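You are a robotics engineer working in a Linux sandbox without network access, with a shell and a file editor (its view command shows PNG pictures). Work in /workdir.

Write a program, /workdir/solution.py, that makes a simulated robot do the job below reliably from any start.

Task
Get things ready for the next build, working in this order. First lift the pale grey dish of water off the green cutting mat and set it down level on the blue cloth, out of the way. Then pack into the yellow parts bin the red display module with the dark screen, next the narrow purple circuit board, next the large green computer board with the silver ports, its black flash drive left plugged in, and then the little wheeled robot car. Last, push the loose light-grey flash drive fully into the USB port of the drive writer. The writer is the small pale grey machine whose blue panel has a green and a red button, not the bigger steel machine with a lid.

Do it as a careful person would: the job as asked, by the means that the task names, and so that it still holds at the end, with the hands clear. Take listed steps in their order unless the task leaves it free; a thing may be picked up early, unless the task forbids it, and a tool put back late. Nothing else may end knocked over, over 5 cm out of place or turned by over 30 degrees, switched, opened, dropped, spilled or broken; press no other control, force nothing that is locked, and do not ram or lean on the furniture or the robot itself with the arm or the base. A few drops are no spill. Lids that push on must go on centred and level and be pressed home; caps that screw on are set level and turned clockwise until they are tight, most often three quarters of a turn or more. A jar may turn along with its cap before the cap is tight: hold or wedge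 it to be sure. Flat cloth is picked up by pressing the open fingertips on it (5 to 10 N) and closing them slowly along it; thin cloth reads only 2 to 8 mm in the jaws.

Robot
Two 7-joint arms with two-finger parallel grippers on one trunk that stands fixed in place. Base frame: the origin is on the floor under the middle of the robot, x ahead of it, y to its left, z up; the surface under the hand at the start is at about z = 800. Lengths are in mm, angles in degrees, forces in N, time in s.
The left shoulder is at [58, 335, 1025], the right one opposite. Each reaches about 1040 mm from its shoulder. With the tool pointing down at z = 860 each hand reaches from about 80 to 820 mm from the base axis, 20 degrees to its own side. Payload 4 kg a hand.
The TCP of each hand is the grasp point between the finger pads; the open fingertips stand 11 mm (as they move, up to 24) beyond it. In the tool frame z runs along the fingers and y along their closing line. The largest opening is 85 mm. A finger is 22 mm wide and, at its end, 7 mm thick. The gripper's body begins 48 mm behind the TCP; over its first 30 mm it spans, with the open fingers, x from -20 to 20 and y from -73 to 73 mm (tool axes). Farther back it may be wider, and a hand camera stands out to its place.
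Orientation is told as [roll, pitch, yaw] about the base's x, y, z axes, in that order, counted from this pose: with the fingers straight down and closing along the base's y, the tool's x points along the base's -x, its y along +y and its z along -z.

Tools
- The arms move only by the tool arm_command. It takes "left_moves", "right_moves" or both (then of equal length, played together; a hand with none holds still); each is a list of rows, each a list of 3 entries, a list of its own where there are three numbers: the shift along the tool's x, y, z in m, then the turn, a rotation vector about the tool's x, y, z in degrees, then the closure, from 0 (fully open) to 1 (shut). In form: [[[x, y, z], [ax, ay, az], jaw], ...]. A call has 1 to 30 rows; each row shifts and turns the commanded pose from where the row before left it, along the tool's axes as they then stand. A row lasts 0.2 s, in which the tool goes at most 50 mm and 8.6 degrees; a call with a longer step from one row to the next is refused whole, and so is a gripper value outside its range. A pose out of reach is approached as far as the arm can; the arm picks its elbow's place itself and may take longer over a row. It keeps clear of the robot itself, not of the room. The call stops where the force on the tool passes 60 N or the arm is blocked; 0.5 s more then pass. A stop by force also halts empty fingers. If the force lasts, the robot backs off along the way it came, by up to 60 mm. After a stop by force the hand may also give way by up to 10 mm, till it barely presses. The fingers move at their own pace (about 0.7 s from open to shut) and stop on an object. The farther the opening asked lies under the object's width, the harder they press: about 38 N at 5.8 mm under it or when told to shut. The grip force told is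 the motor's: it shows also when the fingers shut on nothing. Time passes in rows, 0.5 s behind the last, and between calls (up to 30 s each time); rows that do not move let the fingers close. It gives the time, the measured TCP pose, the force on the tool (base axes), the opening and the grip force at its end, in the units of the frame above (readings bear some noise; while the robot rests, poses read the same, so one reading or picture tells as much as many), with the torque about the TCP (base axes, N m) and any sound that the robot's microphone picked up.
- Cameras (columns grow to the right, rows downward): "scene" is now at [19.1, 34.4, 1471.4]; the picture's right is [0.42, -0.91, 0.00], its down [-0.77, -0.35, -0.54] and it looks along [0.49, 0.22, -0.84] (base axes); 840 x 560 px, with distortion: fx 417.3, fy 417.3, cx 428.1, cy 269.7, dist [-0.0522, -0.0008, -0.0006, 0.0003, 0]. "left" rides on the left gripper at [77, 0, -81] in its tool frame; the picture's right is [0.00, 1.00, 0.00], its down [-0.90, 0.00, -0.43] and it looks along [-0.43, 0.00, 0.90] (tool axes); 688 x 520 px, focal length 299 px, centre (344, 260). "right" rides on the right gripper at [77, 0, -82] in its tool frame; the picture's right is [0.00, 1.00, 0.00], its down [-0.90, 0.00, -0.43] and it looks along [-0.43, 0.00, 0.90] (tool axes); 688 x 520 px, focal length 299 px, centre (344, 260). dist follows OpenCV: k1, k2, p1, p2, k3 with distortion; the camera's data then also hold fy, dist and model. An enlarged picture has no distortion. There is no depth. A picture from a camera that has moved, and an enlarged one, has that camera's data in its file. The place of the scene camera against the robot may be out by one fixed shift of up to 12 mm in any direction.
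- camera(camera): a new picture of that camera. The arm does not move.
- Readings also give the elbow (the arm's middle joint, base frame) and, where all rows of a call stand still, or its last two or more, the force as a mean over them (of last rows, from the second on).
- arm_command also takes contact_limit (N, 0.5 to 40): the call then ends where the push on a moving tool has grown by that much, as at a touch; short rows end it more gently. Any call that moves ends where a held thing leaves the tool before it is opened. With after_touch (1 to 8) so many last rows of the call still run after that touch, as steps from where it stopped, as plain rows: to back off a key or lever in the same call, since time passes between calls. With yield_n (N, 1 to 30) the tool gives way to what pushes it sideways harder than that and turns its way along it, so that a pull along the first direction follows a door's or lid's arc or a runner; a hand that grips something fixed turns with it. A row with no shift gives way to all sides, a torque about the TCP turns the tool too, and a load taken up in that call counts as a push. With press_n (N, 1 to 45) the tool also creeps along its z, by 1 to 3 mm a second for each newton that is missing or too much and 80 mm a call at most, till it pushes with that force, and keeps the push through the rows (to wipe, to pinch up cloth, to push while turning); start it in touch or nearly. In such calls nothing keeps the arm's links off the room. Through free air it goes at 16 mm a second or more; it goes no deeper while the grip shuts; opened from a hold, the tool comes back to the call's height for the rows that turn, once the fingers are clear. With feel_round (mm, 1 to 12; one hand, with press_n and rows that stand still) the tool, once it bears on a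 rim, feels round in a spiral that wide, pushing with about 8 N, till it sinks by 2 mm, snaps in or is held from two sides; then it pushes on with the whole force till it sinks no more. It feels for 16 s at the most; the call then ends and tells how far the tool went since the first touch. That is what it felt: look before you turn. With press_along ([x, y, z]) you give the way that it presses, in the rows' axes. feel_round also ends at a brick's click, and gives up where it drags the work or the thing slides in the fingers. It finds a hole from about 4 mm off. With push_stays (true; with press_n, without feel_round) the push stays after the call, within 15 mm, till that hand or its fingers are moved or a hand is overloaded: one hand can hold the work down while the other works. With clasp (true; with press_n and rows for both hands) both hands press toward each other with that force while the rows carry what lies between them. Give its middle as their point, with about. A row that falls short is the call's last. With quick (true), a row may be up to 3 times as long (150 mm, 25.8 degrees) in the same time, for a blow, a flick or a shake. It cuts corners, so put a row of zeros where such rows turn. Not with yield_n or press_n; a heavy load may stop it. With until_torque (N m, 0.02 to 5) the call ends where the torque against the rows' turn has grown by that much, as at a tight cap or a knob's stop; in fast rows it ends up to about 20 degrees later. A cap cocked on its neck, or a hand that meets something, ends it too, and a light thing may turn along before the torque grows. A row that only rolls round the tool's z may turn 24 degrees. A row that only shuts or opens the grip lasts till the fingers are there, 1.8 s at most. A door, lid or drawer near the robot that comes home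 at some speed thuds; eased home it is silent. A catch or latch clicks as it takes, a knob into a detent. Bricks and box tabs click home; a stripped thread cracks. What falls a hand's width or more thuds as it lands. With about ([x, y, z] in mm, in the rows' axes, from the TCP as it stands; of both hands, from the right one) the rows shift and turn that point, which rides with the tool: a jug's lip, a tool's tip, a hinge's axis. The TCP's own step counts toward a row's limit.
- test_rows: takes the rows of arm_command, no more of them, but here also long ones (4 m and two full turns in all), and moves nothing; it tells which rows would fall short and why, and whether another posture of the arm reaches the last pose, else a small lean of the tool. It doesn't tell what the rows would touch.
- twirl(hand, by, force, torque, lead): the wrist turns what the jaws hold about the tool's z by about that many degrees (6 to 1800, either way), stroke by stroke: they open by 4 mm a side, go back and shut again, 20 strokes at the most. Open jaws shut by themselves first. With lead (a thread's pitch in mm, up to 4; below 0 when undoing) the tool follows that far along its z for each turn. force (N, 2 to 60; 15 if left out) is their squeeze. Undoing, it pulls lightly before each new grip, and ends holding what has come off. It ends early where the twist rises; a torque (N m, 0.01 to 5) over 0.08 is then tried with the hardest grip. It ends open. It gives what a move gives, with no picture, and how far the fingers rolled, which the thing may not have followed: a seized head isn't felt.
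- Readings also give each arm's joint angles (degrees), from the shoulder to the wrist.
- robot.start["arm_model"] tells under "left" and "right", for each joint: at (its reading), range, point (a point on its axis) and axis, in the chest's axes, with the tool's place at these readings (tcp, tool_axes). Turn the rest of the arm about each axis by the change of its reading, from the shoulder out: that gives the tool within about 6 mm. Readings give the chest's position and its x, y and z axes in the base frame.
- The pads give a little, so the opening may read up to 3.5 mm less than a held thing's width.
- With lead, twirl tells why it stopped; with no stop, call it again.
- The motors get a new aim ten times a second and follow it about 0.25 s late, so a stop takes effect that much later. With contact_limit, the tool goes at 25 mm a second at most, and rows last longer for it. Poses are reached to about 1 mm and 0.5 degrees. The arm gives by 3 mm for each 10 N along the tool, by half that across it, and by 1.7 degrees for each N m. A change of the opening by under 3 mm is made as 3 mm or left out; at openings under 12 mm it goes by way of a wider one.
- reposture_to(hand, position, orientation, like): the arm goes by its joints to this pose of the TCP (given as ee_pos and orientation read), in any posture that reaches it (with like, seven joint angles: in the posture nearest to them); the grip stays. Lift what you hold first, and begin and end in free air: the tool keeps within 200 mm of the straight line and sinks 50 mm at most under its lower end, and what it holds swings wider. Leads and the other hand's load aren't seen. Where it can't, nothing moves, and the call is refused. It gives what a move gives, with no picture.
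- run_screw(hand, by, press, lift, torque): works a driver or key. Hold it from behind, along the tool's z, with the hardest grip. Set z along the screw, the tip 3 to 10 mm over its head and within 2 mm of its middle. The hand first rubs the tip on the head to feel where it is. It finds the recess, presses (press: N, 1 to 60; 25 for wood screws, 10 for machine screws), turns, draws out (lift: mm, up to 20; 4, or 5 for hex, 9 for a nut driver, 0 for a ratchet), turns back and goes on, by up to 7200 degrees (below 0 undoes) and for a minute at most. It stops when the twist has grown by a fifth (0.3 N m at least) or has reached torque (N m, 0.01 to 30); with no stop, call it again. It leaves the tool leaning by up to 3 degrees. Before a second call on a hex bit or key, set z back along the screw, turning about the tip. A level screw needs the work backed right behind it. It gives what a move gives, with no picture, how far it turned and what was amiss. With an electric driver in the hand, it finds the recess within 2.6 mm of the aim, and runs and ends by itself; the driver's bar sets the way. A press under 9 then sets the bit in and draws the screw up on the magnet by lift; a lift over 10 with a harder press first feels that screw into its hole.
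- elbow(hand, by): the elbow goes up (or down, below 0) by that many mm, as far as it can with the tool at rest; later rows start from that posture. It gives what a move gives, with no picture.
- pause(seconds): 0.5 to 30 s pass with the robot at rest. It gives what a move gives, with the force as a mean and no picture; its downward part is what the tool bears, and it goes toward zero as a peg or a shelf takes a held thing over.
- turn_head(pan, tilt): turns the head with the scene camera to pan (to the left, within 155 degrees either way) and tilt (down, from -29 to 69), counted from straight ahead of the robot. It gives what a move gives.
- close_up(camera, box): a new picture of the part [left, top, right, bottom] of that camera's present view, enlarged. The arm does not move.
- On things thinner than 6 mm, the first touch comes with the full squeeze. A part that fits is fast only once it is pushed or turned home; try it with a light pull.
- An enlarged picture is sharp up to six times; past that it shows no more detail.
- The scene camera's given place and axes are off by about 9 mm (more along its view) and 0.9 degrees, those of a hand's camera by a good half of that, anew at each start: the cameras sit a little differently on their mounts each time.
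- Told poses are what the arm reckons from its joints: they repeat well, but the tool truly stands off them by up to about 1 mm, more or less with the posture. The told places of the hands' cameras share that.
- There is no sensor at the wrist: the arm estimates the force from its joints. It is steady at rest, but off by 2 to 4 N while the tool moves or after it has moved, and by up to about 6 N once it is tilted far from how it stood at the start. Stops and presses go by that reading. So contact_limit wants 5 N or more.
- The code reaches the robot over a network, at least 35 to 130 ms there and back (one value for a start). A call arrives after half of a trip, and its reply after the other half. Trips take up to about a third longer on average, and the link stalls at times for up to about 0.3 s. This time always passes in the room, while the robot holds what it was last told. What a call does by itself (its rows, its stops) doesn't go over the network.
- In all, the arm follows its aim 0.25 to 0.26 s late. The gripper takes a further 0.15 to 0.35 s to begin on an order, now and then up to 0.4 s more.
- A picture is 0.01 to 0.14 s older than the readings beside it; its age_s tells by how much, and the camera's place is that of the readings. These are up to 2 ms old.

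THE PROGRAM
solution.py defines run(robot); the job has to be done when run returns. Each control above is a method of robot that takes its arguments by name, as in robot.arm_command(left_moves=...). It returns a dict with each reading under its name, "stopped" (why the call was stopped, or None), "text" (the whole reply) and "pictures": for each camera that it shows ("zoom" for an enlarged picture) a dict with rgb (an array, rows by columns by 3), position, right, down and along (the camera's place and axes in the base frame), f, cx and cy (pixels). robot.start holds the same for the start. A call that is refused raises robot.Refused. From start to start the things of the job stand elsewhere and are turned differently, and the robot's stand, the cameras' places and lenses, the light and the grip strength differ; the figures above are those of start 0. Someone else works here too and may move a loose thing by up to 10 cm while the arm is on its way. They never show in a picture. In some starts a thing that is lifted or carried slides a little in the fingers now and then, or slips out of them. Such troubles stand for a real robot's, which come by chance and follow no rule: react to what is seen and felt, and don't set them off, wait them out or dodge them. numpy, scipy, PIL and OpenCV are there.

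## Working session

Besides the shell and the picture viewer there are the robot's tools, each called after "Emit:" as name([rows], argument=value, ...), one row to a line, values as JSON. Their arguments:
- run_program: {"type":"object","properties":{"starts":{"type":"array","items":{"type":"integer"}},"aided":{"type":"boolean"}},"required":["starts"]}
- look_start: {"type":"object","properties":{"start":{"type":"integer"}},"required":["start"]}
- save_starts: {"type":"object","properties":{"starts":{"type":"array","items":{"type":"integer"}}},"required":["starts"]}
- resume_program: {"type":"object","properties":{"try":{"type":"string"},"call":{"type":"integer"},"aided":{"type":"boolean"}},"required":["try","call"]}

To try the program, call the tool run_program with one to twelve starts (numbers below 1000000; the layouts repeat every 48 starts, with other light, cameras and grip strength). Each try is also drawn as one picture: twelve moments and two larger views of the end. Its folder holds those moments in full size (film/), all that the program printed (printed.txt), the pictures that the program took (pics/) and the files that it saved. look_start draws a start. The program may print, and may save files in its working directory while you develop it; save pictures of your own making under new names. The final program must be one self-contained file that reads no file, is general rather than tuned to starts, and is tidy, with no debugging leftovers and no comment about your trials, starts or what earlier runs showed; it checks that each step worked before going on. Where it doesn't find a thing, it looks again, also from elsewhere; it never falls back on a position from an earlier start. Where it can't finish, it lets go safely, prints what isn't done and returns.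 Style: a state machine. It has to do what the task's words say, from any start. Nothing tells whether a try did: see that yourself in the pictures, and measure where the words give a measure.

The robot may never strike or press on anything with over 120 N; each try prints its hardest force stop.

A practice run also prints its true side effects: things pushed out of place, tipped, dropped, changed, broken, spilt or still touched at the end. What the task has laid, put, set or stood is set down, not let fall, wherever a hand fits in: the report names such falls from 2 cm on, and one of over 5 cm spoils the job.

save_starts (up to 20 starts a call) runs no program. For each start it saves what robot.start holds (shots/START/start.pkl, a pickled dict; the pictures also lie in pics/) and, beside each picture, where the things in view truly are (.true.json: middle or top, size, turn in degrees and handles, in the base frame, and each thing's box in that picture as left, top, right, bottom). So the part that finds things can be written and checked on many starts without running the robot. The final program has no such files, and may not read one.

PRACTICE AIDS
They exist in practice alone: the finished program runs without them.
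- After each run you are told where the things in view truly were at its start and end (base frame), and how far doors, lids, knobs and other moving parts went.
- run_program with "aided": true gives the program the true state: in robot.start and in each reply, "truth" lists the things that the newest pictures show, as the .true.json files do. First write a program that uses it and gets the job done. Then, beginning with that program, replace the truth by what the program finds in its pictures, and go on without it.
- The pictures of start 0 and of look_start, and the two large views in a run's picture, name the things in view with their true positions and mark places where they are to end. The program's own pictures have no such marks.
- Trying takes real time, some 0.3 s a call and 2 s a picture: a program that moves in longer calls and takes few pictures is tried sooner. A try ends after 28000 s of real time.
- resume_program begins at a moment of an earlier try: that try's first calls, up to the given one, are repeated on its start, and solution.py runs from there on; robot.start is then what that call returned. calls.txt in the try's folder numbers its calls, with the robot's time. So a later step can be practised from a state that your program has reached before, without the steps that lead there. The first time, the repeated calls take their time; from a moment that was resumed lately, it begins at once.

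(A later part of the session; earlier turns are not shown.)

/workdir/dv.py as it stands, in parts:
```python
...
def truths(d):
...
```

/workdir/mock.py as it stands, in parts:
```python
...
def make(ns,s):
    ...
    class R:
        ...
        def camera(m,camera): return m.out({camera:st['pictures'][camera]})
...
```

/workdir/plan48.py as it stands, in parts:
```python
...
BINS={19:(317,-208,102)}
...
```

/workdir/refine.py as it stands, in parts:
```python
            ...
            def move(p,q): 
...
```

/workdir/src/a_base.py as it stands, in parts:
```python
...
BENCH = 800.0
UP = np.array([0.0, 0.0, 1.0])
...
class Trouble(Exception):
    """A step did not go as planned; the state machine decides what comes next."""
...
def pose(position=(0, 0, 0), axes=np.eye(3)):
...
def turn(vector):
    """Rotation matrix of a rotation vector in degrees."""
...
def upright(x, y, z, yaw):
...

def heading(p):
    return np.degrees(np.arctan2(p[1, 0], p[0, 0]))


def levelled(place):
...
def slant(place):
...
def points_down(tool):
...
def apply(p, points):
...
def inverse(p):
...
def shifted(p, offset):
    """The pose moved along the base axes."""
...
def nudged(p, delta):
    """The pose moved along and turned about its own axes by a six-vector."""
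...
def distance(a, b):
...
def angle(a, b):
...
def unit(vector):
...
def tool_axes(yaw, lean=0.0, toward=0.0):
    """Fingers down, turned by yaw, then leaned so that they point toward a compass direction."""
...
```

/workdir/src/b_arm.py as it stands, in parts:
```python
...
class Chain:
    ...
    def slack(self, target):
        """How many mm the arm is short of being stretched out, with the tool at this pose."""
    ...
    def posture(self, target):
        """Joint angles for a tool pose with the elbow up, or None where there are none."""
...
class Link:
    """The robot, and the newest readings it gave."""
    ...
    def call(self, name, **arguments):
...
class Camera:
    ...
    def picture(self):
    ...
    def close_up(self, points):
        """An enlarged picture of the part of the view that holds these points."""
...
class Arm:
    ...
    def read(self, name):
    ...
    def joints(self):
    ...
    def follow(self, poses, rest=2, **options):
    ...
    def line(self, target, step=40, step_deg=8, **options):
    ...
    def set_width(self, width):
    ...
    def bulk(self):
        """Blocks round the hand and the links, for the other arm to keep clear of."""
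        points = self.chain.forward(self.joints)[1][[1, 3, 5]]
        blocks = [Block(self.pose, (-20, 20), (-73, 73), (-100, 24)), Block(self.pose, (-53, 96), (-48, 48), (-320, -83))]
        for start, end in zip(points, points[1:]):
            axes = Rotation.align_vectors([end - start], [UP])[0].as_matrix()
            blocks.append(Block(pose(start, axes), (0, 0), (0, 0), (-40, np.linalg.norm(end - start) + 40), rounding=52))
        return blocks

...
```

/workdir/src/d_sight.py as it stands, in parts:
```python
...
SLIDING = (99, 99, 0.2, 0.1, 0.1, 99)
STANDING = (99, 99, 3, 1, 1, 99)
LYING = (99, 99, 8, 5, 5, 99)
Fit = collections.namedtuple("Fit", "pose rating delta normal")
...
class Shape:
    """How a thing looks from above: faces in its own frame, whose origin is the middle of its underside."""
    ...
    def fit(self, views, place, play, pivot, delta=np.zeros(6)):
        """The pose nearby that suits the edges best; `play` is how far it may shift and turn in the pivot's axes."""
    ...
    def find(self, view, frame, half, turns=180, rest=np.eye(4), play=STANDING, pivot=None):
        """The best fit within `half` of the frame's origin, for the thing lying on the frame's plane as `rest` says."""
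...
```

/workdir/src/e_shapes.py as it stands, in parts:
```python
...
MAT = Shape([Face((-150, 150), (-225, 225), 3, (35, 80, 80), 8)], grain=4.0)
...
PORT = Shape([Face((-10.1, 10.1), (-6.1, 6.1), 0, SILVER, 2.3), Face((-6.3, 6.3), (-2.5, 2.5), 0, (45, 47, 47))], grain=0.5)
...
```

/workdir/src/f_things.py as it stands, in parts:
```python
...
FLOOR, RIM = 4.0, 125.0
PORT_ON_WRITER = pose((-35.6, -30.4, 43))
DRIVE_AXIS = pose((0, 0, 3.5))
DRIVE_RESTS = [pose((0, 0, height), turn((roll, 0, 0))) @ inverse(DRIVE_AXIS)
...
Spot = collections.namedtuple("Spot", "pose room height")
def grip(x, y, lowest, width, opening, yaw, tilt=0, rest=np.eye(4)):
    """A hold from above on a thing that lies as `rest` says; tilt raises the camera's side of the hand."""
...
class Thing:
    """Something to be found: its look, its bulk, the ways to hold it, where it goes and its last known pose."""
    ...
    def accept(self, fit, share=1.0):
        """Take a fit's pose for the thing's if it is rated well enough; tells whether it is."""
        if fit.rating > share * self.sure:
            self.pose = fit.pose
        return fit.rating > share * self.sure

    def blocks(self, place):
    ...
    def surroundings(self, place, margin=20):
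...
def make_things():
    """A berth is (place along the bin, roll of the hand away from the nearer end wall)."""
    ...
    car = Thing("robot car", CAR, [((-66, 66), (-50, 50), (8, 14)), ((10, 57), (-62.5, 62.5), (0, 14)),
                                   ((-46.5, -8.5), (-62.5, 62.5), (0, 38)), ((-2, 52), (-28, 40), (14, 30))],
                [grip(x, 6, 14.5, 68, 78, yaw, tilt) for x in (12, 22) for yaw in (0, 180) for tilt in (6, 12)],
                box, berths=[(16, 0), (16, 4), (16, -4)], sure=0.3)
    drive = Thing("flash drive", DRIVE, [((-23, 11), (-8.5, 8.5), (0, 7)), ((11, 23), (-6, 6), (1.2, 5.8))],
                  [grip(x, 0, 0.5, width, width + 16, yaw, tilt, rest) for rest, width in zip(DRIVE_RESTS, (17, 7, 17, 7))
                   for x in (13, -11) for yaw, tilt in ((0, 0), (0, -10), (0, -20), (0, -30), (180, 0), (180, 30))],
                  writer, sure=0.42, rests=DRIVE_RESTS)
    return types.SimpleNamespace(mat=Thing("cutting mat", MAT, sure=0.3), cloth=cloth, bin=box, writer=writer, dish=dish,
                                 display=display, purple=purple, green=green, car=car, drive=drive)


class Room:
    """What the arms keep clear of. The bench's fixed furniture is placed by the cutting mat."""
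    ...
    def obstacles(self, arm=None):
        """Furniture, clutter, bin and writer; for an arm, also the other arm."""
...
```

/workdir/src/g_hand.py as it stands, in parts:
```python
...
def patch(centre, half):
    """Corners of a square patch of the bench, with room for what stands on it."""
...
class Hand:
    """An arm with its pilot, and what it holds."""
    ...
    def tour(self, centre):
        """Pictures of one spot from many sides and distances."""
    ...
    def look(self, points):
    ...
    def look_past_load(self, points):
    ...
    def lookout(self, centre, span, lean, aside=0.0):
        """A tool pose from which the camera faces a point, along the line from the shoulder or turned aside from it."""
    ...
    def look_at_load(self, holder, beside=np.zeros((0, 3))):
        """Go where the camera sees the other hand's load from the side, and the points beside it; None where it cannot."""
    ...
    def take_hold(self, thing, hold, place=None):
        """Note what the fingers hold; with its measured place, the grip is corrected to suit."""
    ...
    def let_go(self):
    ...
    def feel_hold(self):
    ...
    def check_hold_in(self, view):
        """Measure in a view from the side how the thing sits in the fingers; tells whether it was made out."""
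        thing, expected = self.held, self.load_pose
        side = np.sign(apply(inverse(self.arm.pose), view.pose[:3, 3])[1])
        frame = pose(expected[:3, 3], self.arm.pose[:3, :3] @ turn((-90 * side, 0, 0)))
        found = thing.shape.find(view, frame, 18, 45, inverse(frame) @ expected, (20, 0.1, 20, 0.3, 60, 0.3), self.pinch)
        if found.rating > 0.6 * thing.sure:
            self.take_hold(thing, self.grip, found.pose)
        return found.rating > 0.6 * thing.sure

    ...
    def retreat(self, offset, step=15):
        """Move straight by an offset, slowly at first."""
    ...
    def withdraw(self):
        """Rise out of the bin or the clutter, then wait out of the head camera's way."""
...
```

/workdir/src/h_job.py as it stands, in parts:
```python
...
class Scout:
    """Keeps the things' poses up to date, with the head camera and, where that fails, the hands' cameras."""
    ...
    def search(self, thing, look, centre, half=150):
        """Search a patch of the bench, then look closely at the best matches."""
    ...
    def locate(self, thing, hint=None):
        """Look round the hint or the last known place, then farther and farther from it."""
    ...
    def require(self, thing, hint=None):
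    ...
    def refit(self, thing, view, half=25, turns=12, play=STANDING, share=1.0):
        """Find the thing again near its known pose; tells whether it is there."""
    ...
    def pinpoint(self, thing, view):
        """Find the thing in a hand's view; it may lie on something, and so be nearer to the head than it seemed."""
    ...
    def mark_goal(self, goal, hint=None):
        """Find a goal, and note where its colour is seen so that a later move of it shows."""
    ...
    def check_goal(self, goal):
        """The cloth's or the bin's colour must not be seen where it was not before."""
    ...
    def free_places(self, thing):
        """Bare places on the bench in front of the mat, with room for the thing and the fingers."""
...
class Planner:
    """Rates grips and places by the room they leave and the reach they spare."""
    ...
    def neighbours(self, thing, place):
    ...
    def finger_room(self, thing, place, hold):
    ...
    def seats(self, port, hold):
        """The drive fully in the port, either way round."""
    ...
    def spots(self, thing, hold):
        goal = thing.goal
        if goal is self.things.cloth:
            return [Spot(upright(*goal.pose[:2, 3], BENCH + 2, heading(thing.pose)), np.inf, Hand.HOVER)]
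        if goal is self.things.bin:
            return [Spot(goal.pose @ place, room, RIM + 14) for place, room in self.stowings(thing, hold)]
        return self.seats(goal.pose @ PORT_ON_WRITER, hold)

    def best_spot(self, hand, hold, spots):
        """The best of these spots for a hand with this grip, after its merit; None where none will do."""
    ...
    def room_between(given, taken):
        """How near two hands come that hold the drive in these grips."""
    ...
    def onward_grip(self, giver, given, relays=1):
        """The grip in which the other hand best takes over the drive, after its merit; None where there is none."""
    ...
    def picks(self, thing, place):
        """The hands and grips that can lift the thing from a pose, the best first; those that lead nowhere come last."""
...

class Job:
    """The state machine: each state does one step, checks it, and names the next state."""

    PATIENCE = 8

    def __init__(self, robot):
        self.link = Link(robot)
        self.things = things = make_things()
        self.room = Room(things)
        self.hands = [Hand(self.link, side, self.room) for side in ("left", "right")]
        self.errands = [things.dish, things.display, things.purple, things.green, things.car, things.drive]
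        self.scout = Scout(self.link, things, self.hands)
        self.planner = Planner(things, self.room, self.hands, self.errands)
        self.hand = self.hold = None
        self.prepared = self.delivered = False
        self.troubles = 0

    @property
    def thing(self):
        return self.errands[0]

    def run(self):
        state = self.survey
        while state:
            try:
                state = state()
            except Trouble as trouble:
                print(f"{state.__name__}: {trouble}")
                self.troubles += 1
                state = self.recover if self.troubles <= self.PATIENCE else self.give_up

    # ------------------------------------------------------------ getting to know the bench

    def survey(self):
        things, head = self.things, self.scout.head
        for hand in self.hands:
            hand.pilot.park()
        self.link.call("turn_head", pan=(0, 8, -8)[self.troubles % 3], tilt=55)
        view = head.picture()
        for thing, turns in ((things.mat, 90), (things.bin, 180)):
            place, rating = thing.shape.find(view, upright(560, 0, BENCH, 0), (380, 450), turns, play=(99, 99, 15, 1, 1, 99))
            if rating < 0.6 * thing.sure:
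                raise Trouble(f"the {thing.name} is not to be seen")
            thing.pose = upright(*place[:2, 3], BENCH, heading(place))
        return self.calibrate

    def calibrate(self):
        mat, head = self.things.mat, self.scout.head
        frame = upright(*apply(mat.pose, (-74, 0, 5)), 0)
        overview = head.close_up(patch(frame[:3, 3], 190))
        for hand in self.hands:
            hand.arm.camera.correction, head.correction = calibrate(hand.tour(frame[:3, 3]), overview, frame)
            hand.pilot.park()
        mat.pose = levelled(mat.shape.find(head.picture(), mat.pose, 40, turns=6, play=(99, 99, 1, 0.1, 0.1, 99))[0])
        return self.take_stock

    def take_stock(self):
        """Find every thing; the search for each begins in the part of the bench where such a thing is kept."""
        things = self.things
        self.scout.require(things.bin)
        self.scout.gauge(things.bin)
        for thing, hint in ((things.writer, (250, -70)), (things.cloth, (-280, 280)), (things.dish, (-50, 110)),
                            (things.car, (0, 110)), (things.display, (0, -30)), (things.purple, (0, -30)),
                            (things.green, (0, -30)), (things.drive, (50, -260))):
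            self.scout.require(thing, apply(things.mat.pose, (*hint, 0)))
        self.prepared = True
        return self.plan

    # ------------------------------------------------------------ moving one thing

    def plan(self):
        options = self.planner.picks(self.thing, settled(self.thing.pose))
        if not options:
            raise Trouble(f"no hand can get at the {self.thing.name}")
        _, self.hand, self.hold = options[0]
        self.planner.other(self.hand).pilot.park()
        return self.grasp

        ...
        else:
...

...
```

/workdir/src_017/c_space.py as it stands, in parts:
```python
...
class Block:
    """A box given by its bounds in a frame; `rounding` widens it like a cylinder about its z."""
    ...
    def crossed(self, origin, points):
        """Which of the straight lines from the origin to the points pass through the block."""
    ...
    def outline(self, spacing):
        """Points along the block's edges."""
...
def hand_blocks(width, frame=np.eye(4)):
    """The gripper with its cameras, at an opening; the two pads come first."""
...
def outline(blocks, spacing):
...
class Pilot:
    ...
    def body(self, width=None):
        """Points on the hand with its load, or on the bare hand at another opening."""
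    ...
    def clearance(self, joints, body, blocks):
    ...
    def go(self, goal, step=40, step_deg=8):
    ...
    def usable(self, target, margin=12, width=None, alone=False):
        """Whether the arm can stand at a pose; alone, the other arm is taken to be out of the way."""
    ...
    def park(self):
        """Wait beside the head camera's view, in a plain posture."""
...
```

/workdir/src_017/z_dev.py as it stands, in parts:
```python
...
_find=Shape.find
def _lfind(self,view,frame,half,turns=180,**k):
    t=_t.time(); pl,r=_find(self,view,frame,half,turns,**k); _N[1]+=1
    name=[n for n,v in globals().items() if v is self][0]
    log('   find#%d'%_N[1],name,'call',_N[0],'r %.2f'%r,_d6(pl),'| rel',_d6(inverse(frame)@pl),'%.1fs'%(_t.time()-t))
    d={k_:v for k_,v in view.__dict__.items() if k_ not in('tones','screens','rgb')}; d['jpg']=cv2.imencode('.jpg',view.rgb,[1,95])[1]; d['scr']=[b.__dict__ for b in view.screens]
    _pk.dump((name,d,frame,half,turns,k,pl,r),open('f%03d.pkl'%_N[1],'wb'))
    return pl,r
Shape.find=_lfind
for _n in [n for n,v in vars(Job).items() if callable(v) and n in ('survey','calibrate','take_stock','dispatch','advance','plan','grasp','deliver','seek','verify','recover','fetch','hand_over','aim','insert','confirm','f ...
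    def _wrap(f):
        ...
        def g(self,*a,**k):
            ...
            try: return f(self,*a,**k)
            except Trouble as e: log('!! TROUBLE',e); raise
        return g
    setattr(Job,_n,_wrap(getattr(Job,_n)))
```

```bash
cd /workdir && python - <<'E'
s=open('/workdir/src/h_job.py').read()
a=s.index('class Job:')
new='''class Job:
    """The state machine: each state does one step, checks it, and names the next state."""

    MOST_TROUBLES, MOST_STEPS = 10, 70

    def __init__(self, robot):
        self.link = Link(robot)
        self.things = things = make_things()
        self.room = Room(things)
        self.hands = [Hand(self.link, side, self.room) for side in ("left", "right")]
        self.errands = [things.dish, things.display, things.purple, things.green, things.car, things.drive]
        self.scout = Scout(self.link, things, self.hands)
        self.planner = Planner(things, self.room, self.hands, self.errands)
        self.hand = self.hold = None
        self.prepared = False
        self.begin_errand()

    def begin_errand(self):
        self.troubles = self.steps = 0
        self.delivered = False
        self.mirages, self.fumbles, self.scout.decoys = [], [], []

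    @property
    def thing(self):
        return self.errands[0]

    def run(self):
        state = self.survey
        while state:
            self.steps += 1
            if self.troubles > self.MOST_TROUBLES or self.steps > self.MOST_STEPS:
                state = self.give_up
            try:
                state = state()
            except (Trouble, ValueError, cv2.error) as trouble:
                print(f"{state.__name__}: {trouble}")
                self.troubles += 1
                state = None if state == self.give_up else self.recover

    # ------------------------------------------------------------ getting to know the bench

    def survey(self):
        things, head = self.things, self.scout.head
        for hand in self.hands:
            hand.pilot.park()
        self.link.call("turn_head", pan=(0, 8, -8)[self.troubles % 3], tilt=55)
        view = head.picture()
        for thing, turns in ((things.mat, 90), (things.bin, 180)):
            found = thing.shape.find(view, upright(560, 0, BENCH, 0), (380, 450), turns, play=(99, 99, 15, 1, 1, 99))
            if found.rating < 0.5 * thing.sure:
                raise Trouble(f"the {thing.name} is not to be seen")
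            thing.pose = upright(*found.pose[:2, 3], BENCH, heading(found.pose))
        return self.calibrate

    def calibrate(self):
        mat, head = self.things.mat, self.scout.head
        frame = upright(*apply(mat.pose, (-74, 0, 5)), 0)
        overview = head.close_up(patch(frame[:3, 3], 190))
        for hand in self.hands:
            hand.arm.camera.correction, head.correction = calibrate(hand.tour(frame[:3, 3]), overview, frame)
            hand.pilot.park()
        mat.pose = levelled(mat.shape.find(head.picture(), mat.pose, 40, turns=6, play=SLIDING).pose)
        return self.take_stock

    def take_stock(self):
        """Find every thing; the search for each begins in the part of the bench where such a thing is kept."""
        things = self.things
        self.scout.mark_goal(things.bin)
        self.scout.mark_goal(things.cloth, apply(things.mat.pose, (-280, 280, 0)))
        for thing, hint in ((things.writer, (250, -70)), (things.dish, (-50, 110)), (things.car, (0, 110)),
                            (things.display, (0, -30)), (things.purple, (0, -30)), (things.green, (0, -30)),
                            (things.drive, (50, -260))):
            self.scout.require(thing, apply(things.mat.pose, (*hint, 0)))
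        self.prepared = True
        return self.plan

    # ------------------------------------------------------------ moving one thing

    def plan(self):
        """Choose hand and grip, if possible not at a place where the fingers have failed before."""
        place = self.thing.settled
        options = self.planner.picks(self.thing, place)
        if not options:
            raise Trouble(f"no hand can get at the {self.thing.name}")
        _, self.hand, self.hold = min(options, key=lambda option: sum(
            distance(place @ option[2].pose, fumble) < 8 for fumble in self.fumbles))
        self.planner.other(self.hand).pilot.park()
        self.hand.arm.set_width(self.hold.opening)
        return self.approach

    def approach(self):
        """Hover over the thing and measure it from there, until the hand stands right above the grip."""
        thing, hand, planner = self.thing, self.hand, self.planner
        hand.pilot.go(shifted(thing.settled @ self.hold.pose, Hand.HOVER * UP))
        view = hand.look(thing.surroundings(thing.pose, 30))
        if not self.scout.pinpoint(thing, view):
            if any(distance(thing.pose, mirage) < 15 for mirage in self.mirages):
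                self.scout.decoys += thing.blocks(thing.pose)
            self.mirages.append(thing.pose)
            raise Trouble(f"the {thing.name} is no longer where it was")
        place, planned = thing.settled, self.hold.pose
        if not points_down(place @ planned):
            return self.plan
        for other in planner.neighbours(thing, place):
            self.scout.refit(other, view, 10, 6)
        kin = [hold for hold in thing.grips if angle(hold.pose, planned) < 1 and distance(hold.pose, planned) < 7]
        self.hold = max(kin, key=lambda hold: min(planner.finger_room(thing, place, hold), 4) - 0.05 * distance(hold.pose, planned))
        hover = shifted(place @ self.hold.pose, Hand.HOVER * UP)
        return self.grasp if distance(hover, hand.arm.pose) < 6 and angle(hover, hand.arm.pose) < 4 else self.approach

    def grasp(self):
        """Go down and shut the fingers; for the thin drive, the fingertips first feel for what it lies on."""
        thing, hand = self.thing, self.hand
        target = thing.settled @ self.hold.pose
        hand.arm.line(shifted(target, 40 * UP), step=10)
        if thing is self.things.drive:
            short = hand.creep(shifted(target, -8 * UP), slow=16) - 10
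            hand.retreat(1.5 * UP)
        else:
            short = hand.creep(target)
        if short > 3.5 or not hand.close_on(self.hold):
            self.fumbles.append(target)
            raise Trouble(f"the fingers did not get round the {thing.name}")
        hand.take_hold(thing, self.hold)
        hand.refuge = shifted(hand.arm.pose, Hand.HOVER * UP)
        hand.retreat(Hand.HOVER * UP, step=8)
        self.delivered = False
        return self.dispatch

    def check_hold(self):
        """A hand's own camera cannot tell how the small drive sits; that is left to the other hand's."""
        if self.thing is self.things.drive:
            self.hand.feel_hold()
        else:
            self.hand.check_hold()

    def dispatch(self):
        """With the thing in hand: on to its goal, to the other hand, or to a place where it can be taken anew."""
        thing, hand, planner = self.thing, self.hand, self.planner
        self.check_hold()
        if planner.best_spot(hand, hand.grip, planner.spots(thing, hand.grip)):
            return self.aim if thing is self.things.drive else self.deliver
        if thing is self.things.drive and (onward := planner.onward_grip(hand, hand.grip)):
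            self.hold = onward[1]
            return self.hand_over
        return self.relay

    def set_down(self, choose, check=lambda: None):
        """Carry the thing over the best spot that `choose` names, measure again, lower it to a touch and let go."""
        thing, hand = self.thing, self.hand
        arm, gently = hand.arm, thing is self.things.dish
        for attempt in range(5):
            found = self.planner.best_spot(hand, hand.grip, choose())
            if found is None:
                raise Trouble(f"the {thing.name} cannot be set down as it is held")
            spot = found[1]
            target = spot.pose @ hand.grip.pose
            above = shifted(target, spot.height * UP)
            if attempt and distance(above, arm.pose) < 6 and angle(above, arm.pose) < 2:
                break
            hand.pilot.go(above, *((12, 2) if gently else (30, 6)))
            self.check_hold()
            check()
        pile, beyond = 26 if thing is self.things.car else 8, 0 if gently else 8
        self.delivered = True
        arm.line(shifted(above, -10 * UP), step=10)
        short = hand.creep(shifted(target, -beyond * UP), slow=pile + 12) - beyond
        hand.feel_hold()
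        if short > pile + 6:
            raise Trouble(f"the {thing.name} met something on its way down")
        hand.let_go()
        hand.retreat((spot.height - max(short, 0)) * UP)

    def deliver(self):
        thing, hand = self.thing, self.hand
        goal = thing.goal

        def check():
            self.scout.check_goal(goal)
            if goal is self.things.bin:
                view = hand.look_past_load(goal.surroundings(goal.pose))
                goal.pose = levelled(goal.shape.fit([view], goal.pose, (5, 0.5, 0.1, 0.1, 0.1, 0.5), goal.pose).pose)

        self.set_down(lambda: self.planner.spots(thing, hand.grip), check)
        return self.verify

    def relay(self):
        """Lay the thing on a bare part of the bench, turned so that it can be taken on from there."""
        thing, hand, planner = self.thing, self.hand, self.planner
        for frame in self.scout.free_places(thing):
            for rest, yaw in itertools.product(thing.rests, (0, 45, -45, 90, -90, 135, -135, 180)):
                place = frame @ upright(0, 0, 0, heading(thing.pose) + yaw) @ rest
                lowest = outline(hand_blocks(hand.grip.width, place @ hand.grip.pose), 20)[:, 2].min()
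                spots = [Spot(shifted(place, max(BENCH - lowest, 1.5) * UP), np.inf, Hand.HOVER)]
                if (lowest > BENCH - 10 and planner.best_spot(hand, hand.grip, spots)
                        and any(merit > -50 for merit, _, _ in planner.picks(thing, place))):
                    self.set_down(lambda: spots)
                    thing.pose, self.delivered = place, False
                    return self.plan
        raise Trouble(f"there is no place to lay down the {thing.name}")

    def arrived(self, thing):
        x, y, z = np.abs(apply(inverse(thing.goal.pose), thing.pose[:3, 3]))
        if thing.goal is self.things.bin:
            return x < 70 and y < 113 and z < 80
        return thing.goal is self.things.cloth and max(x, y) < 45 and slant(thing.pose) < 5

    def verify(self):
        thing, hand = self.thing, self.hand
        hand.arm.set_width(85)
        thing.pose = levelled(thing.pose)
        view = hand.look(thing.surroundings(thing.pose, 30))
        if not (self.scout.refit(thing, view, play=LYING, share=0.5) and self.arrived(thing)):
            raise Trouble(f"the {thing.name} is not made out where it was set down")
        return self.watch if thing is self.things.dish else self.advance

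    def watch(self):
        """The dish must stand still on the cloth; one that creeps is lifted and set down anew."""
        dish, hand = self.thing, self.hand
        dish.pose = levelled(dish.pose)
        places = []
        for _ in range(3):
            self.link.call("pause", seconds=3)
            places.append(dish.shape.fit([hand.look(dish.surroundings(dish.pose, 30))], dish.pose, SLIDING, dish.pose).pose)
        dish.pose = places[-1]
        log('   watch', *[' '.join('%.2f' % v for v in (*p[:3, 3], heading(p))) for p in places], sep=' | ') #dev
        if self.troubles < 3 and any(distance(p, places[0]) > 0.5 or angle(p, places[0]) > 0.5 for p in places):
            self.troubles += 1
            return self.plan
        return self.advance

    def advance(self):
        self.errands.pop(0)
        self.begin_errand()
        return self.plan if self.errands else self.finish

    # ------------------------------------------------------------ the flash drive

    def hand_over(self):
        drive, giver, taken, planner = self.thing, self.hand, self.hold, self.planner
        taker = planner.other(giver)
        taker.pilot.park()
        taker.arm.set_width(taken.opening)
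        meeting = planner.meeting(giver, giver.grip, taken)
        giver.pilot.go(meeting @ giver.grip.pose, 30, 6)
        view = taker.look_at_load(giver)
        giver.feel_hold()
        if view and giver.check_hold_in(view):
            if planner.room_between(giver.grip, taken) < 0 or angle(giver.load_pose, meeting) > 15:
                taker.pilot.park()
                return self.dispatch
        target = giver.load_pose @ taken.pose
        taker.pilot.go(nudged(target, (0, 0, -70, 0, 0, 0)))
        taker.arm.line(nudged(target, (0, 0, -25, 0, 0, 0)), step=10)
        if taker.creep(target) > 3.5 or not taker.close_on(taken):
            taker.retreat(-85 * target[:3, 2])
            raise Trouble("the other hand got no hold of the flash drive")
        taker.take_hold(drive, taken)
        taker.refuge = pose(meeting[:3, 3], tool_axes(180))
        self.hand = taker
        giver.let_go()
        giver.retreat(-85 * giver.arm.pose[:3, 2])
        giver.pilot.park()
        return self.dispatch

    @property
    def port(self):
        return self.things.writer.pose @ PORT_ON_WRITER

    def seat(self):
        """The tool's pose with the held drive fully in the port."""
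        found = self.planner.best_spot(self.hand, self.hand.grip, self.planner.seats(self.port, self.hand.grip))
        if found is None:
            raise Trouble("the port cannot be reached with the drive as it is held")
        return found[1].pose @ self.hand.grip.pose

    def aim(self):
        """Bring the drive near the port and measure the port with the same hand's camera."""
        hand, writer = self.hand, self.things.writer
        port, target = self.port, self.seat()
        ahead = unit(target[:3, 2] * [1, 1, 0])
        perches = [shifted(target, up * UP - back * ahead) for back, up in ((70, 45), (75, 65), (95, 80), (120, 100))]
        hand.pilot.go(next((perch for perch in perches if hand.pilot.usable(perch, 12)), perches[-1]), 30, 6)
        hand.feel_hold()
        if not self.scout.refit(writer, hand.look_past_load(writer.surroundings(writer.pose, 60)), 110, 30, share=0.85):
            raise Trouble("the drive writer is no longer where it was")
        if distance(port, self.port) > 12:
            return self.dispatch
        view = hand.look_past_load(apply(self.port, 2 * PORT.points))
        found = PORT.find(view, self.port, 4, turns=3, play=(99, 99, 0.7, 0.1, 0.1, 1))
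        if found.rating < PORT_SURE:
            raise Trouble("the port is not made out")
        writer.pose = found.pose @ inverse(PORT_ON_WRITER)
        return self.align

    def align(self):
        """Hold the drive over the port, where the other hand's camera sees both in one picture."""
        hand, port = self.hand, self.port
        hand.pilot.go(shifted(self.seat(), 30 * UP), 12, 2)
        expected = hand.load_pose
        view = self.planner.other(hand).look_at_load(hand, apply(port, PORT.points))
        hand.feel_hold()
        if view:
            found = PORT.find(view, port, 5, turns=3, play=(99, 99, 0.1, 0.1, 0.1, 0.5))
            if found.rating > 0.8 * PORT_SURE:
                view.pose = shifted(view.pose, port[:3, 3] - found.pose[:3, 3])
            if not (hand.check_hold_in(view) and found.rating > 0.8 * PORT_SURE) and self.troubles < 2:
                raise Trouble("the drive and the port are not both made out")
        return self.insert if distance(expected, hand.load_pose) < 3 and angle(expected, hand.load_pose) < 4 else self.align

    def insert(self):
        """Lower the plug into the slot, feeling for it if need be, and press ever harder until it snaps home."""
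        hand, target = self.hand, self.seat()
        arm, down = hand.arm, (-self.port[:3, 2] @ target[:3, :3]).tolist()
        self.link.sounds.clear()

        def snapped():
            return any("snap" in sound for sound in self.link.sounds)

        def entered():
            return -6 < arm.pose[2, 3] - target[2, 3] < 8.5

        arm.line(shifted(target, 18 * UP), step=5)
        hand.creep(shifted(target, 4 * UP), slow=14)
        if not entered():
            arm.follow([], rest=4, press_n=12, press_along=down, feel_round=5)
        for force in (16, 22, 28, 34):
            if entered() and hand.loaded and not snapped():
                arm.follow([], rest=8, press_n=force, press_along=down)
        if not snapped():
            hand.retreat(30 * UP)
            raise Trouble("the flash drive did not snap into the port")
        self.delivered = True
        hand.let_go()
        self.planner.other(hand).pilot.park()
        hand.retreat(35 * UP - 25 * target[:3, 2])
        hand.retreat(-50 * target[:3, 2])
        return self.confirm

    def confirm(self):
        """The drive must be seen standing where it snapped in."""
        drive, hand, writer = self.thing, self.hand, self.things.writer
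        hand.arm.set_width(85)
        view = hand.look(drive.surroundings(drive.pose, 15))
        view.screens += writer.blocks(writer.pose)
        frame = square_to(drive.pose[:3, 3], view.pose[:3, 3] - drive.pose[:3, 3])
        if not drive.accept(drive.shape.find(view, frame, 8, 8, inverse(frame) @ drive.pose, (4, 4, 4, 3, 3, 3), drive.pose), 0.6):
            raise Trouble("the flash drive is not made out in the port")
        return self.advance

    # ------------------------------------------------------------ when a step has failed, and the end

    def recover(self):
        """Back off, then find anew everything that the present errand depends on."""
        for hand in sorted(self.hands, key=lambda hand: hand.loaded):
            hand.withdraw()
        if not self.prepared:
            return self.survey
        if not self.errands:
            return self.finish
        self.scout.mark_goal(self.thing.goal)
        return self.dispatch if self.hand and self.hand.held else self.seek

    def seek(self):
        thing = self.thing
        if not self.scout.locate(thing):
            if not self.delivered:
                self.mirages, self.scout.decoys = [], []
                raise Trouble(f"the {thing.name} is not to be seen")
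            print(f"the {thing.name} was left at the {thing.goal.name} and is seen nowhere else")
            return self.advance
        if self.arrived(thing):
            return self.advance
        for other in self.planner.neighbours(thing, thing.pose):
            self.scout.search(other, self.scout.overview, other.pose[:3, 3], 110)
        return self.plan

    def finish(self):
        for hand in self.hands:
            hand.pilot.park()
        print("all done")

    def give_up(self):
        """Tell what is left to do, set down what is held and take the hands away."""
        for thing in self.errands:
            print(f"not done: the {thing.name} is not at the {thing.goal.name}")
        for hand in sorted(self.hands, key=lambda hand: hand.loaded):
            hand.withdraw()
            if hand.held:
                hand.creep(shifted(hand.arm.pose, (BENCH - hand.arm.pose[2, 3]) * UP), slow=60)
                hand.let_go()
                hand.withdraw()


def run(robot):
    Job(robot).run()
'''
s=s[:a]+new
s=s.replace("BENCH + 2, heading(thing.pose))","BENCH + 3.5, heading(thing.pose))")
open('/workdir/src/h_job.py','w').write(s)

s=open('/workdir/src/a_base.py').read()
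s=s.replace('''def heading(p):''','''def square_to(position, normal):
    return pose(position, Rotation.align_vectors([normal], [UP])[0].as_matrix())


def heading(p):''')
open('/workdir/src/a_base.py','w').write(s)
s=open('/workdir/src/b_arm.py').read()
s=s.replace('''            axes = Rotation.align_vectors([end - start], [UP])[0].as_matrix()
            blocks.append(Block(pose(start, axes), (0, 0), (0, 0), (-40, np.linalg.norm(end - start) + 40), rounding=52))
''','''            blocks.append(Block(square_to(start, end - start), (0, 0), (0, 0), (-40, np.linalg.norm(end - start) + 40), 52))
''')
open('/workdir/src/b_arm.py','w').write(s)
s=open('/workdir/src/g_hand.py').read()
s=s.replace('''        frame = pose(expected[:3, 3], self.arm.pose[:3, :3] @ turn((-90 * side, 0, 0)))
''','''        frame = square_to(expected[:3, 3], side * self.arm.pose[:3, 1])
''')
open('/workdir/src/g_hand.py','w').write(s)
s=open('/workdir/src/f_things.py').read()
s=s.replace('''PORT_ON_WRITER = pose((-35.6, -30.4, 43))
''','''PORT_ON_WRITER, PORT_SURE = pose((-35.6, -30.4, 43)), 0.35
''').replace('Thing("cutting mat", MAT, sure=0.3)','Thing("cutting mat", MAT, sure=0.25)')
open('/workdir/src/f_things.py','w').write(s)

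s=open('/workdir/src/z_dev.py').read()
s=s.replace('''def _lfind(self,view,frame,half,turns=180,**k):
    t=_t.time(); pl,r=_find(self,view,frame,half,turns,**k); _N[1]+=1
''','''def _lfind(self,view,frame,half,turns=180,rest=np.eye(4),play=STANDING,pivot=None):
    t=_t.time(); fit=_find(self,view,frame,half,turns,rest,play,pivot); pl,r=fit[:2]; _N[1]+=1; k=dict(rest=rest,play=play,pivot=pivot)
''').replace("_d6(inverse(frame)@pl)","_d6(inverse(frame@rest)@pl)").replace("    return pl,r\n","    return fit\n")
s=s.replace("'relay','watch')","'relay','watch','approach','align')")
s=s.replace("            except Trouble as e: log('!! TROUBLE',e); raise\n","            except Trouble as e: log('!! TROUBLE',e); raise\n            except Exception: import traceback; log('!! ERROR',traceback.format_exc()); raise\n")
open('/workdir/src/z_dev.py','w').write(s)
E
cat > mockrun.py <<'E'
"""whole job on the kinematic stand-in, with sight replaced by the truth"""
exec(open('/workdir/plan48.py').read().split("if __name__")[0])
def log(*a,**k): pass
_d6=d6
def play(s,verbose=False,move=None,skip=0):
    j=Job(mock.make(globals(),s)); T=truths(f'start{s}'); th=j.things; off=T['disp'][:2,3]-[686,43]; R=j.link.robot
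    if 'bin' not in T: T['bin']=upright(*(BINS.get(s,(290,-280,30))[:2]),800,BINS.get(s,(0,0,30))[2])
    W={getattr(th,a).name:T[b] for a,b in dict(dish='dish',display='disp',purple='mcu',green='sbc',car='car',bin='bin',writer='writer',drive='drive').items()}
    W[th.mat.name]=upright(*(off+[674,50]),800,0); W[th.cloth.name]=upright(*(off+[374,350]),800,0)
    if move: move(W)
    S=j.scout; notes=[]
    def req(t,hint=None):
        if t.pose is None: t.pose=W[t.name]
        return True
    S.locate=req; S.refit=S.pinpoint=S.search=lambda *a,**k:True; S.check_goal=lambda g:None
    S.free_places=lambda t:[upright(*apply(th.mat.pose,(-120,y,0))[:2],800,0) for y in (0,70)]
    def survey():
        for h in j.hands: h.pilot.park()
        req(th.mat); req(th.bin); fr=apply(th.mat.pose,(-74,0,5))
        if not skip:
          for h in j.hands: h.tour(fr); h.pilot.park()
        del j.errands[:skip]
        return j.take_stock
    j.survey=survey
    for h in j.hands:
        h.check_hold=lambda:None; h.check_hold_in=lambda v:True
        def close_on(hold,h=h): h.arm.set_width(hold.width); return True
        h.close_on=close_on
        def creep(target,slow=12,limit=6,h=h):
            if j.hand is h and h.held and h.held not in (th.drive,th.dish) or (h.held is None and j.thing is th.drive and not j.planner.other(h).held): target=shifted(target,8*UP)
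            h.arm.line(target,step=5,step_deg=1); j.link.sounds.append('snap')
            if distance(h.arm.pose,target)>4: notes.append(f'short {distance(h.arm.pose,target):.0f} {j.thing.name}')
            return distance(h.arm.pose,target)
        h.creep=creep
        def unwind(f=h.pilot.unwind,h=h): notes.append('unwind %s %s'%(h.arm.side[0],j.state)); f()
        h.pilot.unwind=unwind
        def lal(holder,*a,f=h.look_at_load,h=h):
            v=f(holder,*a)
            if v is None: notes.append('NOVANTAGE '+j.state)
            else:
                p=holder.load_pose; e=v.pose[:3,3]; sg=unit(e-p[:3,3]); P=apply(p,holder.held.points)
                vis=lambda P:1-np.any([b.crossed(e,P) for b in v.screens],axis=0).mean()
                notes.append('v%s d%.0f y%.2f n%.2f s%.2f'%(j.state[0],distance(v.pose,p),abs(sg@holder.arm.pose[:3,1]),abs(sg@p[:3,2]),vis(P))+(' p%.2f'%vis(a[0]) if a else ''))
            return v
        h.look_at_load=lal
    Shape.fit=lambda self,views,place,*a,**k:Fit(place,.5,0,0)
    Shape.find=lambda self,view,frame,half,turns=0,rest=np.eye(4),*a,**k:Fit(frame@rest,0.5,0,0)
    state=j.survey; t=time.time(); seq=[]
    while state:
        j.state=state.__name__+':'+(j.thing.name[:5] if j.errands else ''); seq.append(state.__name__)
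        if verbose: print(j.state,*[h.arm.joints.round() for h in j.hands])
        try: state=state()
        except Trouble as e: notes.append(f'!!{j.state} {e}'); break
        if len(seq)>80: notes.append('LOOP'); break
    print(s,'rows',R.rows,'rep',R.rep,'ho',seq.count('hand_over'),'relay',seq.count('relay'),'%.0fs'%(time.time()-t),' | '.join(notes),flush=True)
    return j
if __name__=='__main__':
    import os
    for s in map(int,sys.argv[1:]) if sys.argv[1:] else range(48): play(s,skip=int(os.environ.get('SKIP',0)))
E
./build.sh dev && python mockrun.py 0 1 2>&1 | tail -20
```

```text
1919 solution.py
all done
0 rows 1288 rep 2 ho 1 relay 0 18s unwind r take_stock:dish  | vh d208 y0.78 n0.54 s0.79 | unwind l hand_over:flash | va d274 y0.75 n0.45 s0.54 p1.00
all done
1 rows 1276 rep 3 ho 1 relay 0 18s unwind l survey:dish  | vh d210 y0.62 n0.45 s0.77 | va d278 y0.69 n0.69 s0.56 p1.00
```

```bash
cd /workdir && (SKIP=5 timeout 560 python mockrun.py $(seq 0 2 47) 2>&1 | grep -v "all done" > /tmp/m0.txt & SKIP=5 timeout 560 python mockrun.py $(seq 1 2 47) 2>&1 | grep -v "all done" > /tmp/m1.txt; wait); cat /tmp/m0.txt /tmp/m1.txt | sort -n | sed 's/unwind/U/g; s/take_stock:flash/ts/g; s/:flash//g; s/rows [0-9]* //' | cut -c1-200
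```

```text
0 rep 2 ho 1 relay 0 10s U r ts | vh d209 y0.78 n0.54 s0.79 | va d274 y0.75 n0.45 s0.54 p1.00
1 rep 2 ho 1 relay 0 10s vh d210 y0.62 n0.45 s0.77 | va d278 y0.69 n0.69 s0.56 p1.00
2 rep 4 ho 1 relay 0 10s U r ts | vh d209 y0.67 n0.44 s0.81 | va d346 y0.58 n0.58 s0.52 p1.00 | U l finish:
3 rep 2 ho 1 relay 0 13s U r hand_over | vh d209 y0.70 n0.39 s0.81 | NOVANTAGE align | U l finish:
4 rep 1 ho 0 relay 0 9s U r aim | NOVANTAGE align
5 rep 1 ho 0 relay 0 9s va d345 y0.59 n0.41 s0.27 p1.00 | U r finish:
6 rep 1 ho 1 relay 0 10s U r ts | vh d210 y0.55 n0.39 s0.67 | va d278 y0.82 n0.82 s0.58 p1.00
7 rep 2 ho 1 relay 0 11s U r ts | vh d210 y0.54 n0.39 s0.67 | va d348 y0.64 n0.64 s0.56 p1.00 | U l finish:
8 rep 2 ho 1 relay 0 10s U r ts | vh d210 y0.61 n0.45 s0.77 | va d278 y0.81 n0.81 s0.58 p1.00
9 rep 1 ho 0 relay 0 8s va d345 y0.55 n0.46 s0.21 p1.00
10 rep 2 ho 1 relay 0 11s U r ts | vh d209 y0.62 n0.50 s0.81 | va d346 y0.57 n0.57 s0.50 p1.00 | U l finish:
11 rep 0 ho 0 relay 0 7s va d345 y0.56 n0.45 s0.23 p1.00
12 rep 0 ho 1 relay 0 10s vh d210 y0.62 n0.45 s0.77 | va d278 y0.77 n0.77 s0.56 p1.00
13 rep 0 ho 0 relay 0 6s va d275 y0.63 n0.35 s0.31 p1.00
14 rep 2 ho 1 relay 0 11s U r ts | vh d209 y0.62 n0.50 s0.81 | va d348 y0.62 n0.62 s0.65 p0.39 | U l finish:
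15 rep 2 ho 0 relay 0 7s U r ts | va d348 y0.56 n0.67 s0.40 p1.00
16 rep 2 ho 0 relay 0 9s U r ts | va d345 y0.57 n0.44 s0.23 p1.00
17 rep 1 ho 0 relay 0 9s U r aim | va d348 y0.61 n0.63 s0.46 p1.00
18 rep 2 ho 2 relay 0 12s vh d208 y0.78 n0.59 s0.83 | NOVANTAGE hand_over | va d344 y0.52 n0.52 s0.60 p1.00 | U r finish:
19 rep 1 ho 1 relay 0 10s vh d209 y0.74 n0.50 s0.77 | va d343 y0.52 n0.70 s0.58 p0.23
20 rep 2 ho 1 relay 0 11s vh d210 y0.60 n0.36 s0.65 | va d348 y0.67 n0.67 s0.56 p1.00 | U l finish:
21 rep 0 ho 0 relay 0 8s va d345 y0.54 n0.47 s0.21 p1.00
22 rep 1 ho 0 relay 0 8s U r ts | va d345 y0.57 n0.43 s0.23 p1.00
23 rep 2 ho 1 relay 0 12s U r ts | vh d209 y0.62 n0.50 s0.81 | va d347 y0.56 n0.56 s0.60 p0.57 | U l finish:
24 rep 2 ho 0 relay 0 10s U r ts | U r aim | va d348 y0.56 n0.67 s0.40 p0.98
25 rep 2 ho 1 relay 0 8s vh d210 y0.67 n0.41 s0.77 | va d279 y0.85 n0.85 s0.60 p1.00
26 rep 2 ho 1 relay 0 12s vh d210 y0.60 n0.36 s0.65 | U l aim | va d278 y0.78 n0.78 s0.56 p1.00
27 rep 2 ho 0 relay 0 9s U r ts | va d277 y0.69 n0.54 s0.48 p1.00 | U r finish:
28 rep 3 ho 1 relay 0 12s U r ts | vh d209 y0.69 n0.45 s0.75 | va d348 y0.71 n0.71 s0.54 p1.00 | U l finish:
29 rep 2 ho 2 relay 0 14s vh d208 y0.79 n0.59 s0.83 | U l hand_over | vh d213 y0.49 n0.44 s0.67 | va d271 y0.66 n0.66 s0.38 p1.00
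30 rep 1 ho 0 relay 0 7s U r ts | va d345 y0.56 n0.45 s0.23 p1.00
31 rep 2 ho 1 relay 0 11s U r ts | vh d209 y0.62 n0.50 s0.81 | va d346 y0.57 n0.57 s0.50 p1.00 | U l finish:
32 rep 2 ho 1 relay 0 11s U r ts | vh d210 y0.73 n0.36 s0.75 | va d278 y0.76 n0.76 s0.58 p1.00 | U l finish:
33 rep 0 ho 0 relay 0 8s va d345 y0.57 n0.43 s0.23 p1.00
34 rep 1 ho 2 relay 0 11s vh d209 y0.76 n0.48 s0.83 | vh d213 y0.56 n0.48 s0.65 | U r hand_over | va d345 y0.56 n0.45 s0.38 p1.00
35 rep 2 ho 2 relay 0 13s U r ts | vh d207 y0.61 n0.62 s0.83 | vh d213 y0.59 n0.49 s0.65 | va d345 y0.61 n0.38 s0.33 p1.00 | U r finish:
36 rep 2 ho 1 relay 0 12s U r ts | vh d210 y0.54 n0.39 s0.67 | va d348 y0.75 n0.75 s0.56 p1.00 | U l finish:
37 rep 3 ho 2 relay 0 13s vh d208 y0.78 n0.58 s0.65 | U l hand_over | NOVANTAGE hand_over | va d273 y0.71 n0.71 s0.60 p1.00 | U r finish:
38 rep 3 ho 1 relay 0 12s U r ts | vh d209 y0.66 n0.45 s0.81 | NOVANTAGE align | U l finish:
39 rep 2 ho 2 relay 0 12s vh d208 y0.67 n0.48 s0.65 | NOVANTAGE hand_over | va d273 y0.78 n0.78 s0.65 p1.00 | U r finish:
40 rep 2 ho 1 relay 0 11s U r ts | vh d209 y0.63 n0.49 s0.81 | va d346 y0.60 n0.60 s0.52 p1.00 | U l finish:
41 rep 1 ho 0 relay 0 8s U r ts | va d345 y0.57 n0.43 s0.23 p1.00
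42 rep 2 ho 1 relay 0 9s vh d210 y0.67 n0.41 s0.77 | va d348 y0.75 n0.75 s0.58 p1.00
43 rep 1 ho 1 relay 0 10s vh d209 y0.66 n0.44 s0.81 | va d346 y0.60 n0.60 s0.50 p1.00 | U l finish:
44 rep 1 ho 0 relay 0 7s U r ts | va d348 y0.56 n0.67 s0.40 p0.98
45 rep 0 ho 1 relay 0 13s vh d209 y0.71 n0.38 s0.81 | va d346 y0.61 n0.61 s0.50 p1.00
46 rep 1 ho 0 relay 0 9s U r aim | va d345 y0.56 n0.45 s0.23 p1.00
47 rep 1 ho 0 relay 0 8s U r ts | va d348 y0.55 n0.68 s0.38 p0.95
```

```bash
cd /workdir && cat > /tmp/v.py <<'E'
import sys; sys.argv=sys.argv[:1]+sys.argv[1:]
src=open('/workdir/mockrun.py').read().split("if __name__=='__main__':\n    import os")[0]
exec(src)
class Stop(Exception): pass
def probe(self,holder,beside=np.zeros((0,3))):
    if not len(beside): return orig(self,holder)
    place, writer = holder.load_pose, self.room.things.writer
    print('holder',holder.arm.side,d6(holder.arm.pose)[:3],'z',holder.arm.pose[:3,2],'y',holder.arm.pose[:3,1],'writer',d6(writer.pose))
    screens = holder.blocks() + [Block(writer.pose, (-65, 65), (4, 74), (0, 77))]
    points = apply(place, holder.held.points)
    centre=points.mean(0); out=[]
    for span, lean, aside in itertools.product((210, 280, 350,420), range(10, 116, 15), range(-120, 121, 15)):
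        target = self.lookout(centre, span, lean, aside)
        eye = apply(target, self.arm.camera.mount[:3, 3]); sight = unit(eye - centre)
        sideways, broadside = abs(sight @ holder.arm.pose[:3, 1]), abs(sight @ place[:3, 2])
        seen = 1 - np.any([block.crossed(eye, points) for block in screens], axis=0).mean()
        if sideways>.45 and sight[2]>.1 and seen>.3:
            q=self.arm.chain.posture(target); cl=None
            if q is not None:
                bl=self.room.obstacles(self.arm); c=[self.pilot.clearance(q,self.pilot.body(),[b]) for b in bl]; cl=(round(min(c)),int(np.argmin(c)))
            out.append((seen+sideways,span,lean,aside,round(sideways,2),round(broadside,2),round(seen,2),round(sight[2],2),round(self.arm.chain.slack(target)),cl))
    out.sort(key=lambda o:-o[0])
    for o in [o for o in out if o[-1]][:14]: print(o[1:])
    print(len(out),'options',sum(o[-2]>4 for o in out),'in reach')
    raise Stop
orig=Hand.look_at_load; Hand.look_at_load=probe
for s in map(int,sys.argv[1:]):
    try: play(s,skip=5)
    except Stop: pass
E
python /tmp/v.py 11 3 4 2>&1 | sed 's/np.float64//g'
```

```text
holder right [887.47 -14.4  903.14] z [ 0.94  0.   -0.34] y [ 0. -1.  0.] writer [941. -50. 800.   0.   0. -90.]
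(210, 100, -45, (0.89), (0.37), (0.65), (0.27), 14, (-73, 6))
(280, 100, -45, (0.89), (0.37), (0.65), (0.27), 38, (-109, 6))
(350, 100, -45, (0.89), (0.37), (0.65), (0.27), 56, (-114, 6))
(420, 100, -45, (0.89), (0.37), (0.65), (0.27), 68, (-101, 6))
(350, 100, -30, (0.76), (0.59), (0.65), (0.27), 187, (-82, 6))
(420, 100, -30, (0.76), (0.59), (0.65), (0.27), 220, (-74, 6))
(280, 100, -30, (0.76), (0.59), (0.6), (0.27), 147, (-75, 8))
(350, 85, -45, (0.79), (0.33), (0.54), (0.51), 74, (-20, 5))
(420, 85, -45, (0.79), (0.33), (0.54), (0.51), 82, (7, 5))
(210, 100, -30, (0.76), (0.59), (0.56), (0.27), 103, (-84, 8))
(280, 85, -45, (0.79), (0.33), (0.52), (0.51), 58, (-17, 6))
(210, 85, -45, (0.79), (0.33), (0.48), (0.51), 36, (-39, 6))
(420, 85, -30, (0.68), (0.53), (0.5), (0.51), 232, (49, 6))
(280, 85, -30, (0.68), (0.53), (0.44), (0.51), 170, (-9, 6))
151 options 24 in reach
holder left [833.68  11.74 913.28] z [ 0.75  0.19 -0.63] y [ 0.24 -0.97  0.  ] writer [ 820.  -23.  800.   -0.   -0. -166.]
(280, 100, 45, (0.79), (0.79), (0.56), (0.27), 85, (-70, 4))
(350, 100, 45, (0.79), (0.79), (0.56), (0.27), 100, (-48, 7))
(420, 100, 45, (0.79), (0.79), (0.56), (0.27), 108, (-30, 7))
(210, 100, 45, (0.79), (0.79), (0.56), (0.27), 64, (-76, 7))
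(210, 85, 45, (0.71), (0.71), (0.62), (0.51), 88, (-62, 4))
(280, 85, 45, (0.71), (0.71), (0.62), (0.51), 108, (-61, 4))
(350, 85, 45, (0.71), (0.71), (0.62), (0.51), 120, (-32, 4))
(420, 85, 45, (0.71), (0.71), (0.62), (0.51), 125, (4, 4))
(210, 100, 30, (0.62), (0.62), (0.67), (0.27), 154, (-107, 8))
(280, 100, 30, (0.62), (0.62), (0.67), (0.27), 197, (-89, 8))
(350, 100, 30, (0.62), (0.62), (0.6), (0.27), 233, (-56, 8))
(420, 100, 30, (0.62), (0.62), (0.6), (0.27), 261, (-19, 8))
(210, 100, -45, (0.55), (0.55), (0.67), (0.27), 65, (-75, 8))
(280, 100, -45, (0.55), (0.55), (0.67), (0.27), 87, (-56, 8))
159 options 28 in reach
holder right [807.21  64.86 903.14] z [ 0.93 -0.11 -0.34] y [-0.12 -0.99  0.  ] writer [856.  23. 800.  -0.  -0. -97.]
(350, 100, -45, (0.81), (0.52), (0.65), (0.27), 131, (-113, 6))
(420, 100, -45, (0.81), (0.52), (0.65), (0.27), 136, (-104, 6))
(280, 100, -45, (0.81), (0.52), (0.65), (0.27), 119, (-108, 6))
(210, 100, -45, (0.81), (0.52), (0.6), (0.27), 99, (-108, 6))
(350, 85, -60, (0.82), (0.26), (0.56), (0.51), 14, (-31, 5))
(280, 85, -60, (0.82), (0.26), (0.56), (0.51), 20, (-58, 5))
(210, 85, -60, (0.82), (0.26), (0.52), (0.51), 19, (-56, 6))
(420, 85, -45, (0.73), (0.46), (0.52), (0.51), 155, (35, 6))
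(280, 100, -30, (0.65), (0.71), (0.58), (0.27), 231, (-98, 8))
(420, 100, -30, (0.65), (0.71), (0.58), (0.27), 290, (-60, 6))
(350, 85, -45, (0.73), (0.46), (0.5), (0.51), 153, (3, 6))
(350, 100, -30, (0.65), (0.71), (0.56), (0.27), 264, (-68, 6))
(280, 85, -45, (0.73), (0.46), (0.46), (0.51), 143, (-26, 6))
(210, 85, -45, (0.73), (0.46), (0.44), (0.51), 125, (-56, 6))
152 options 29 in reach
```

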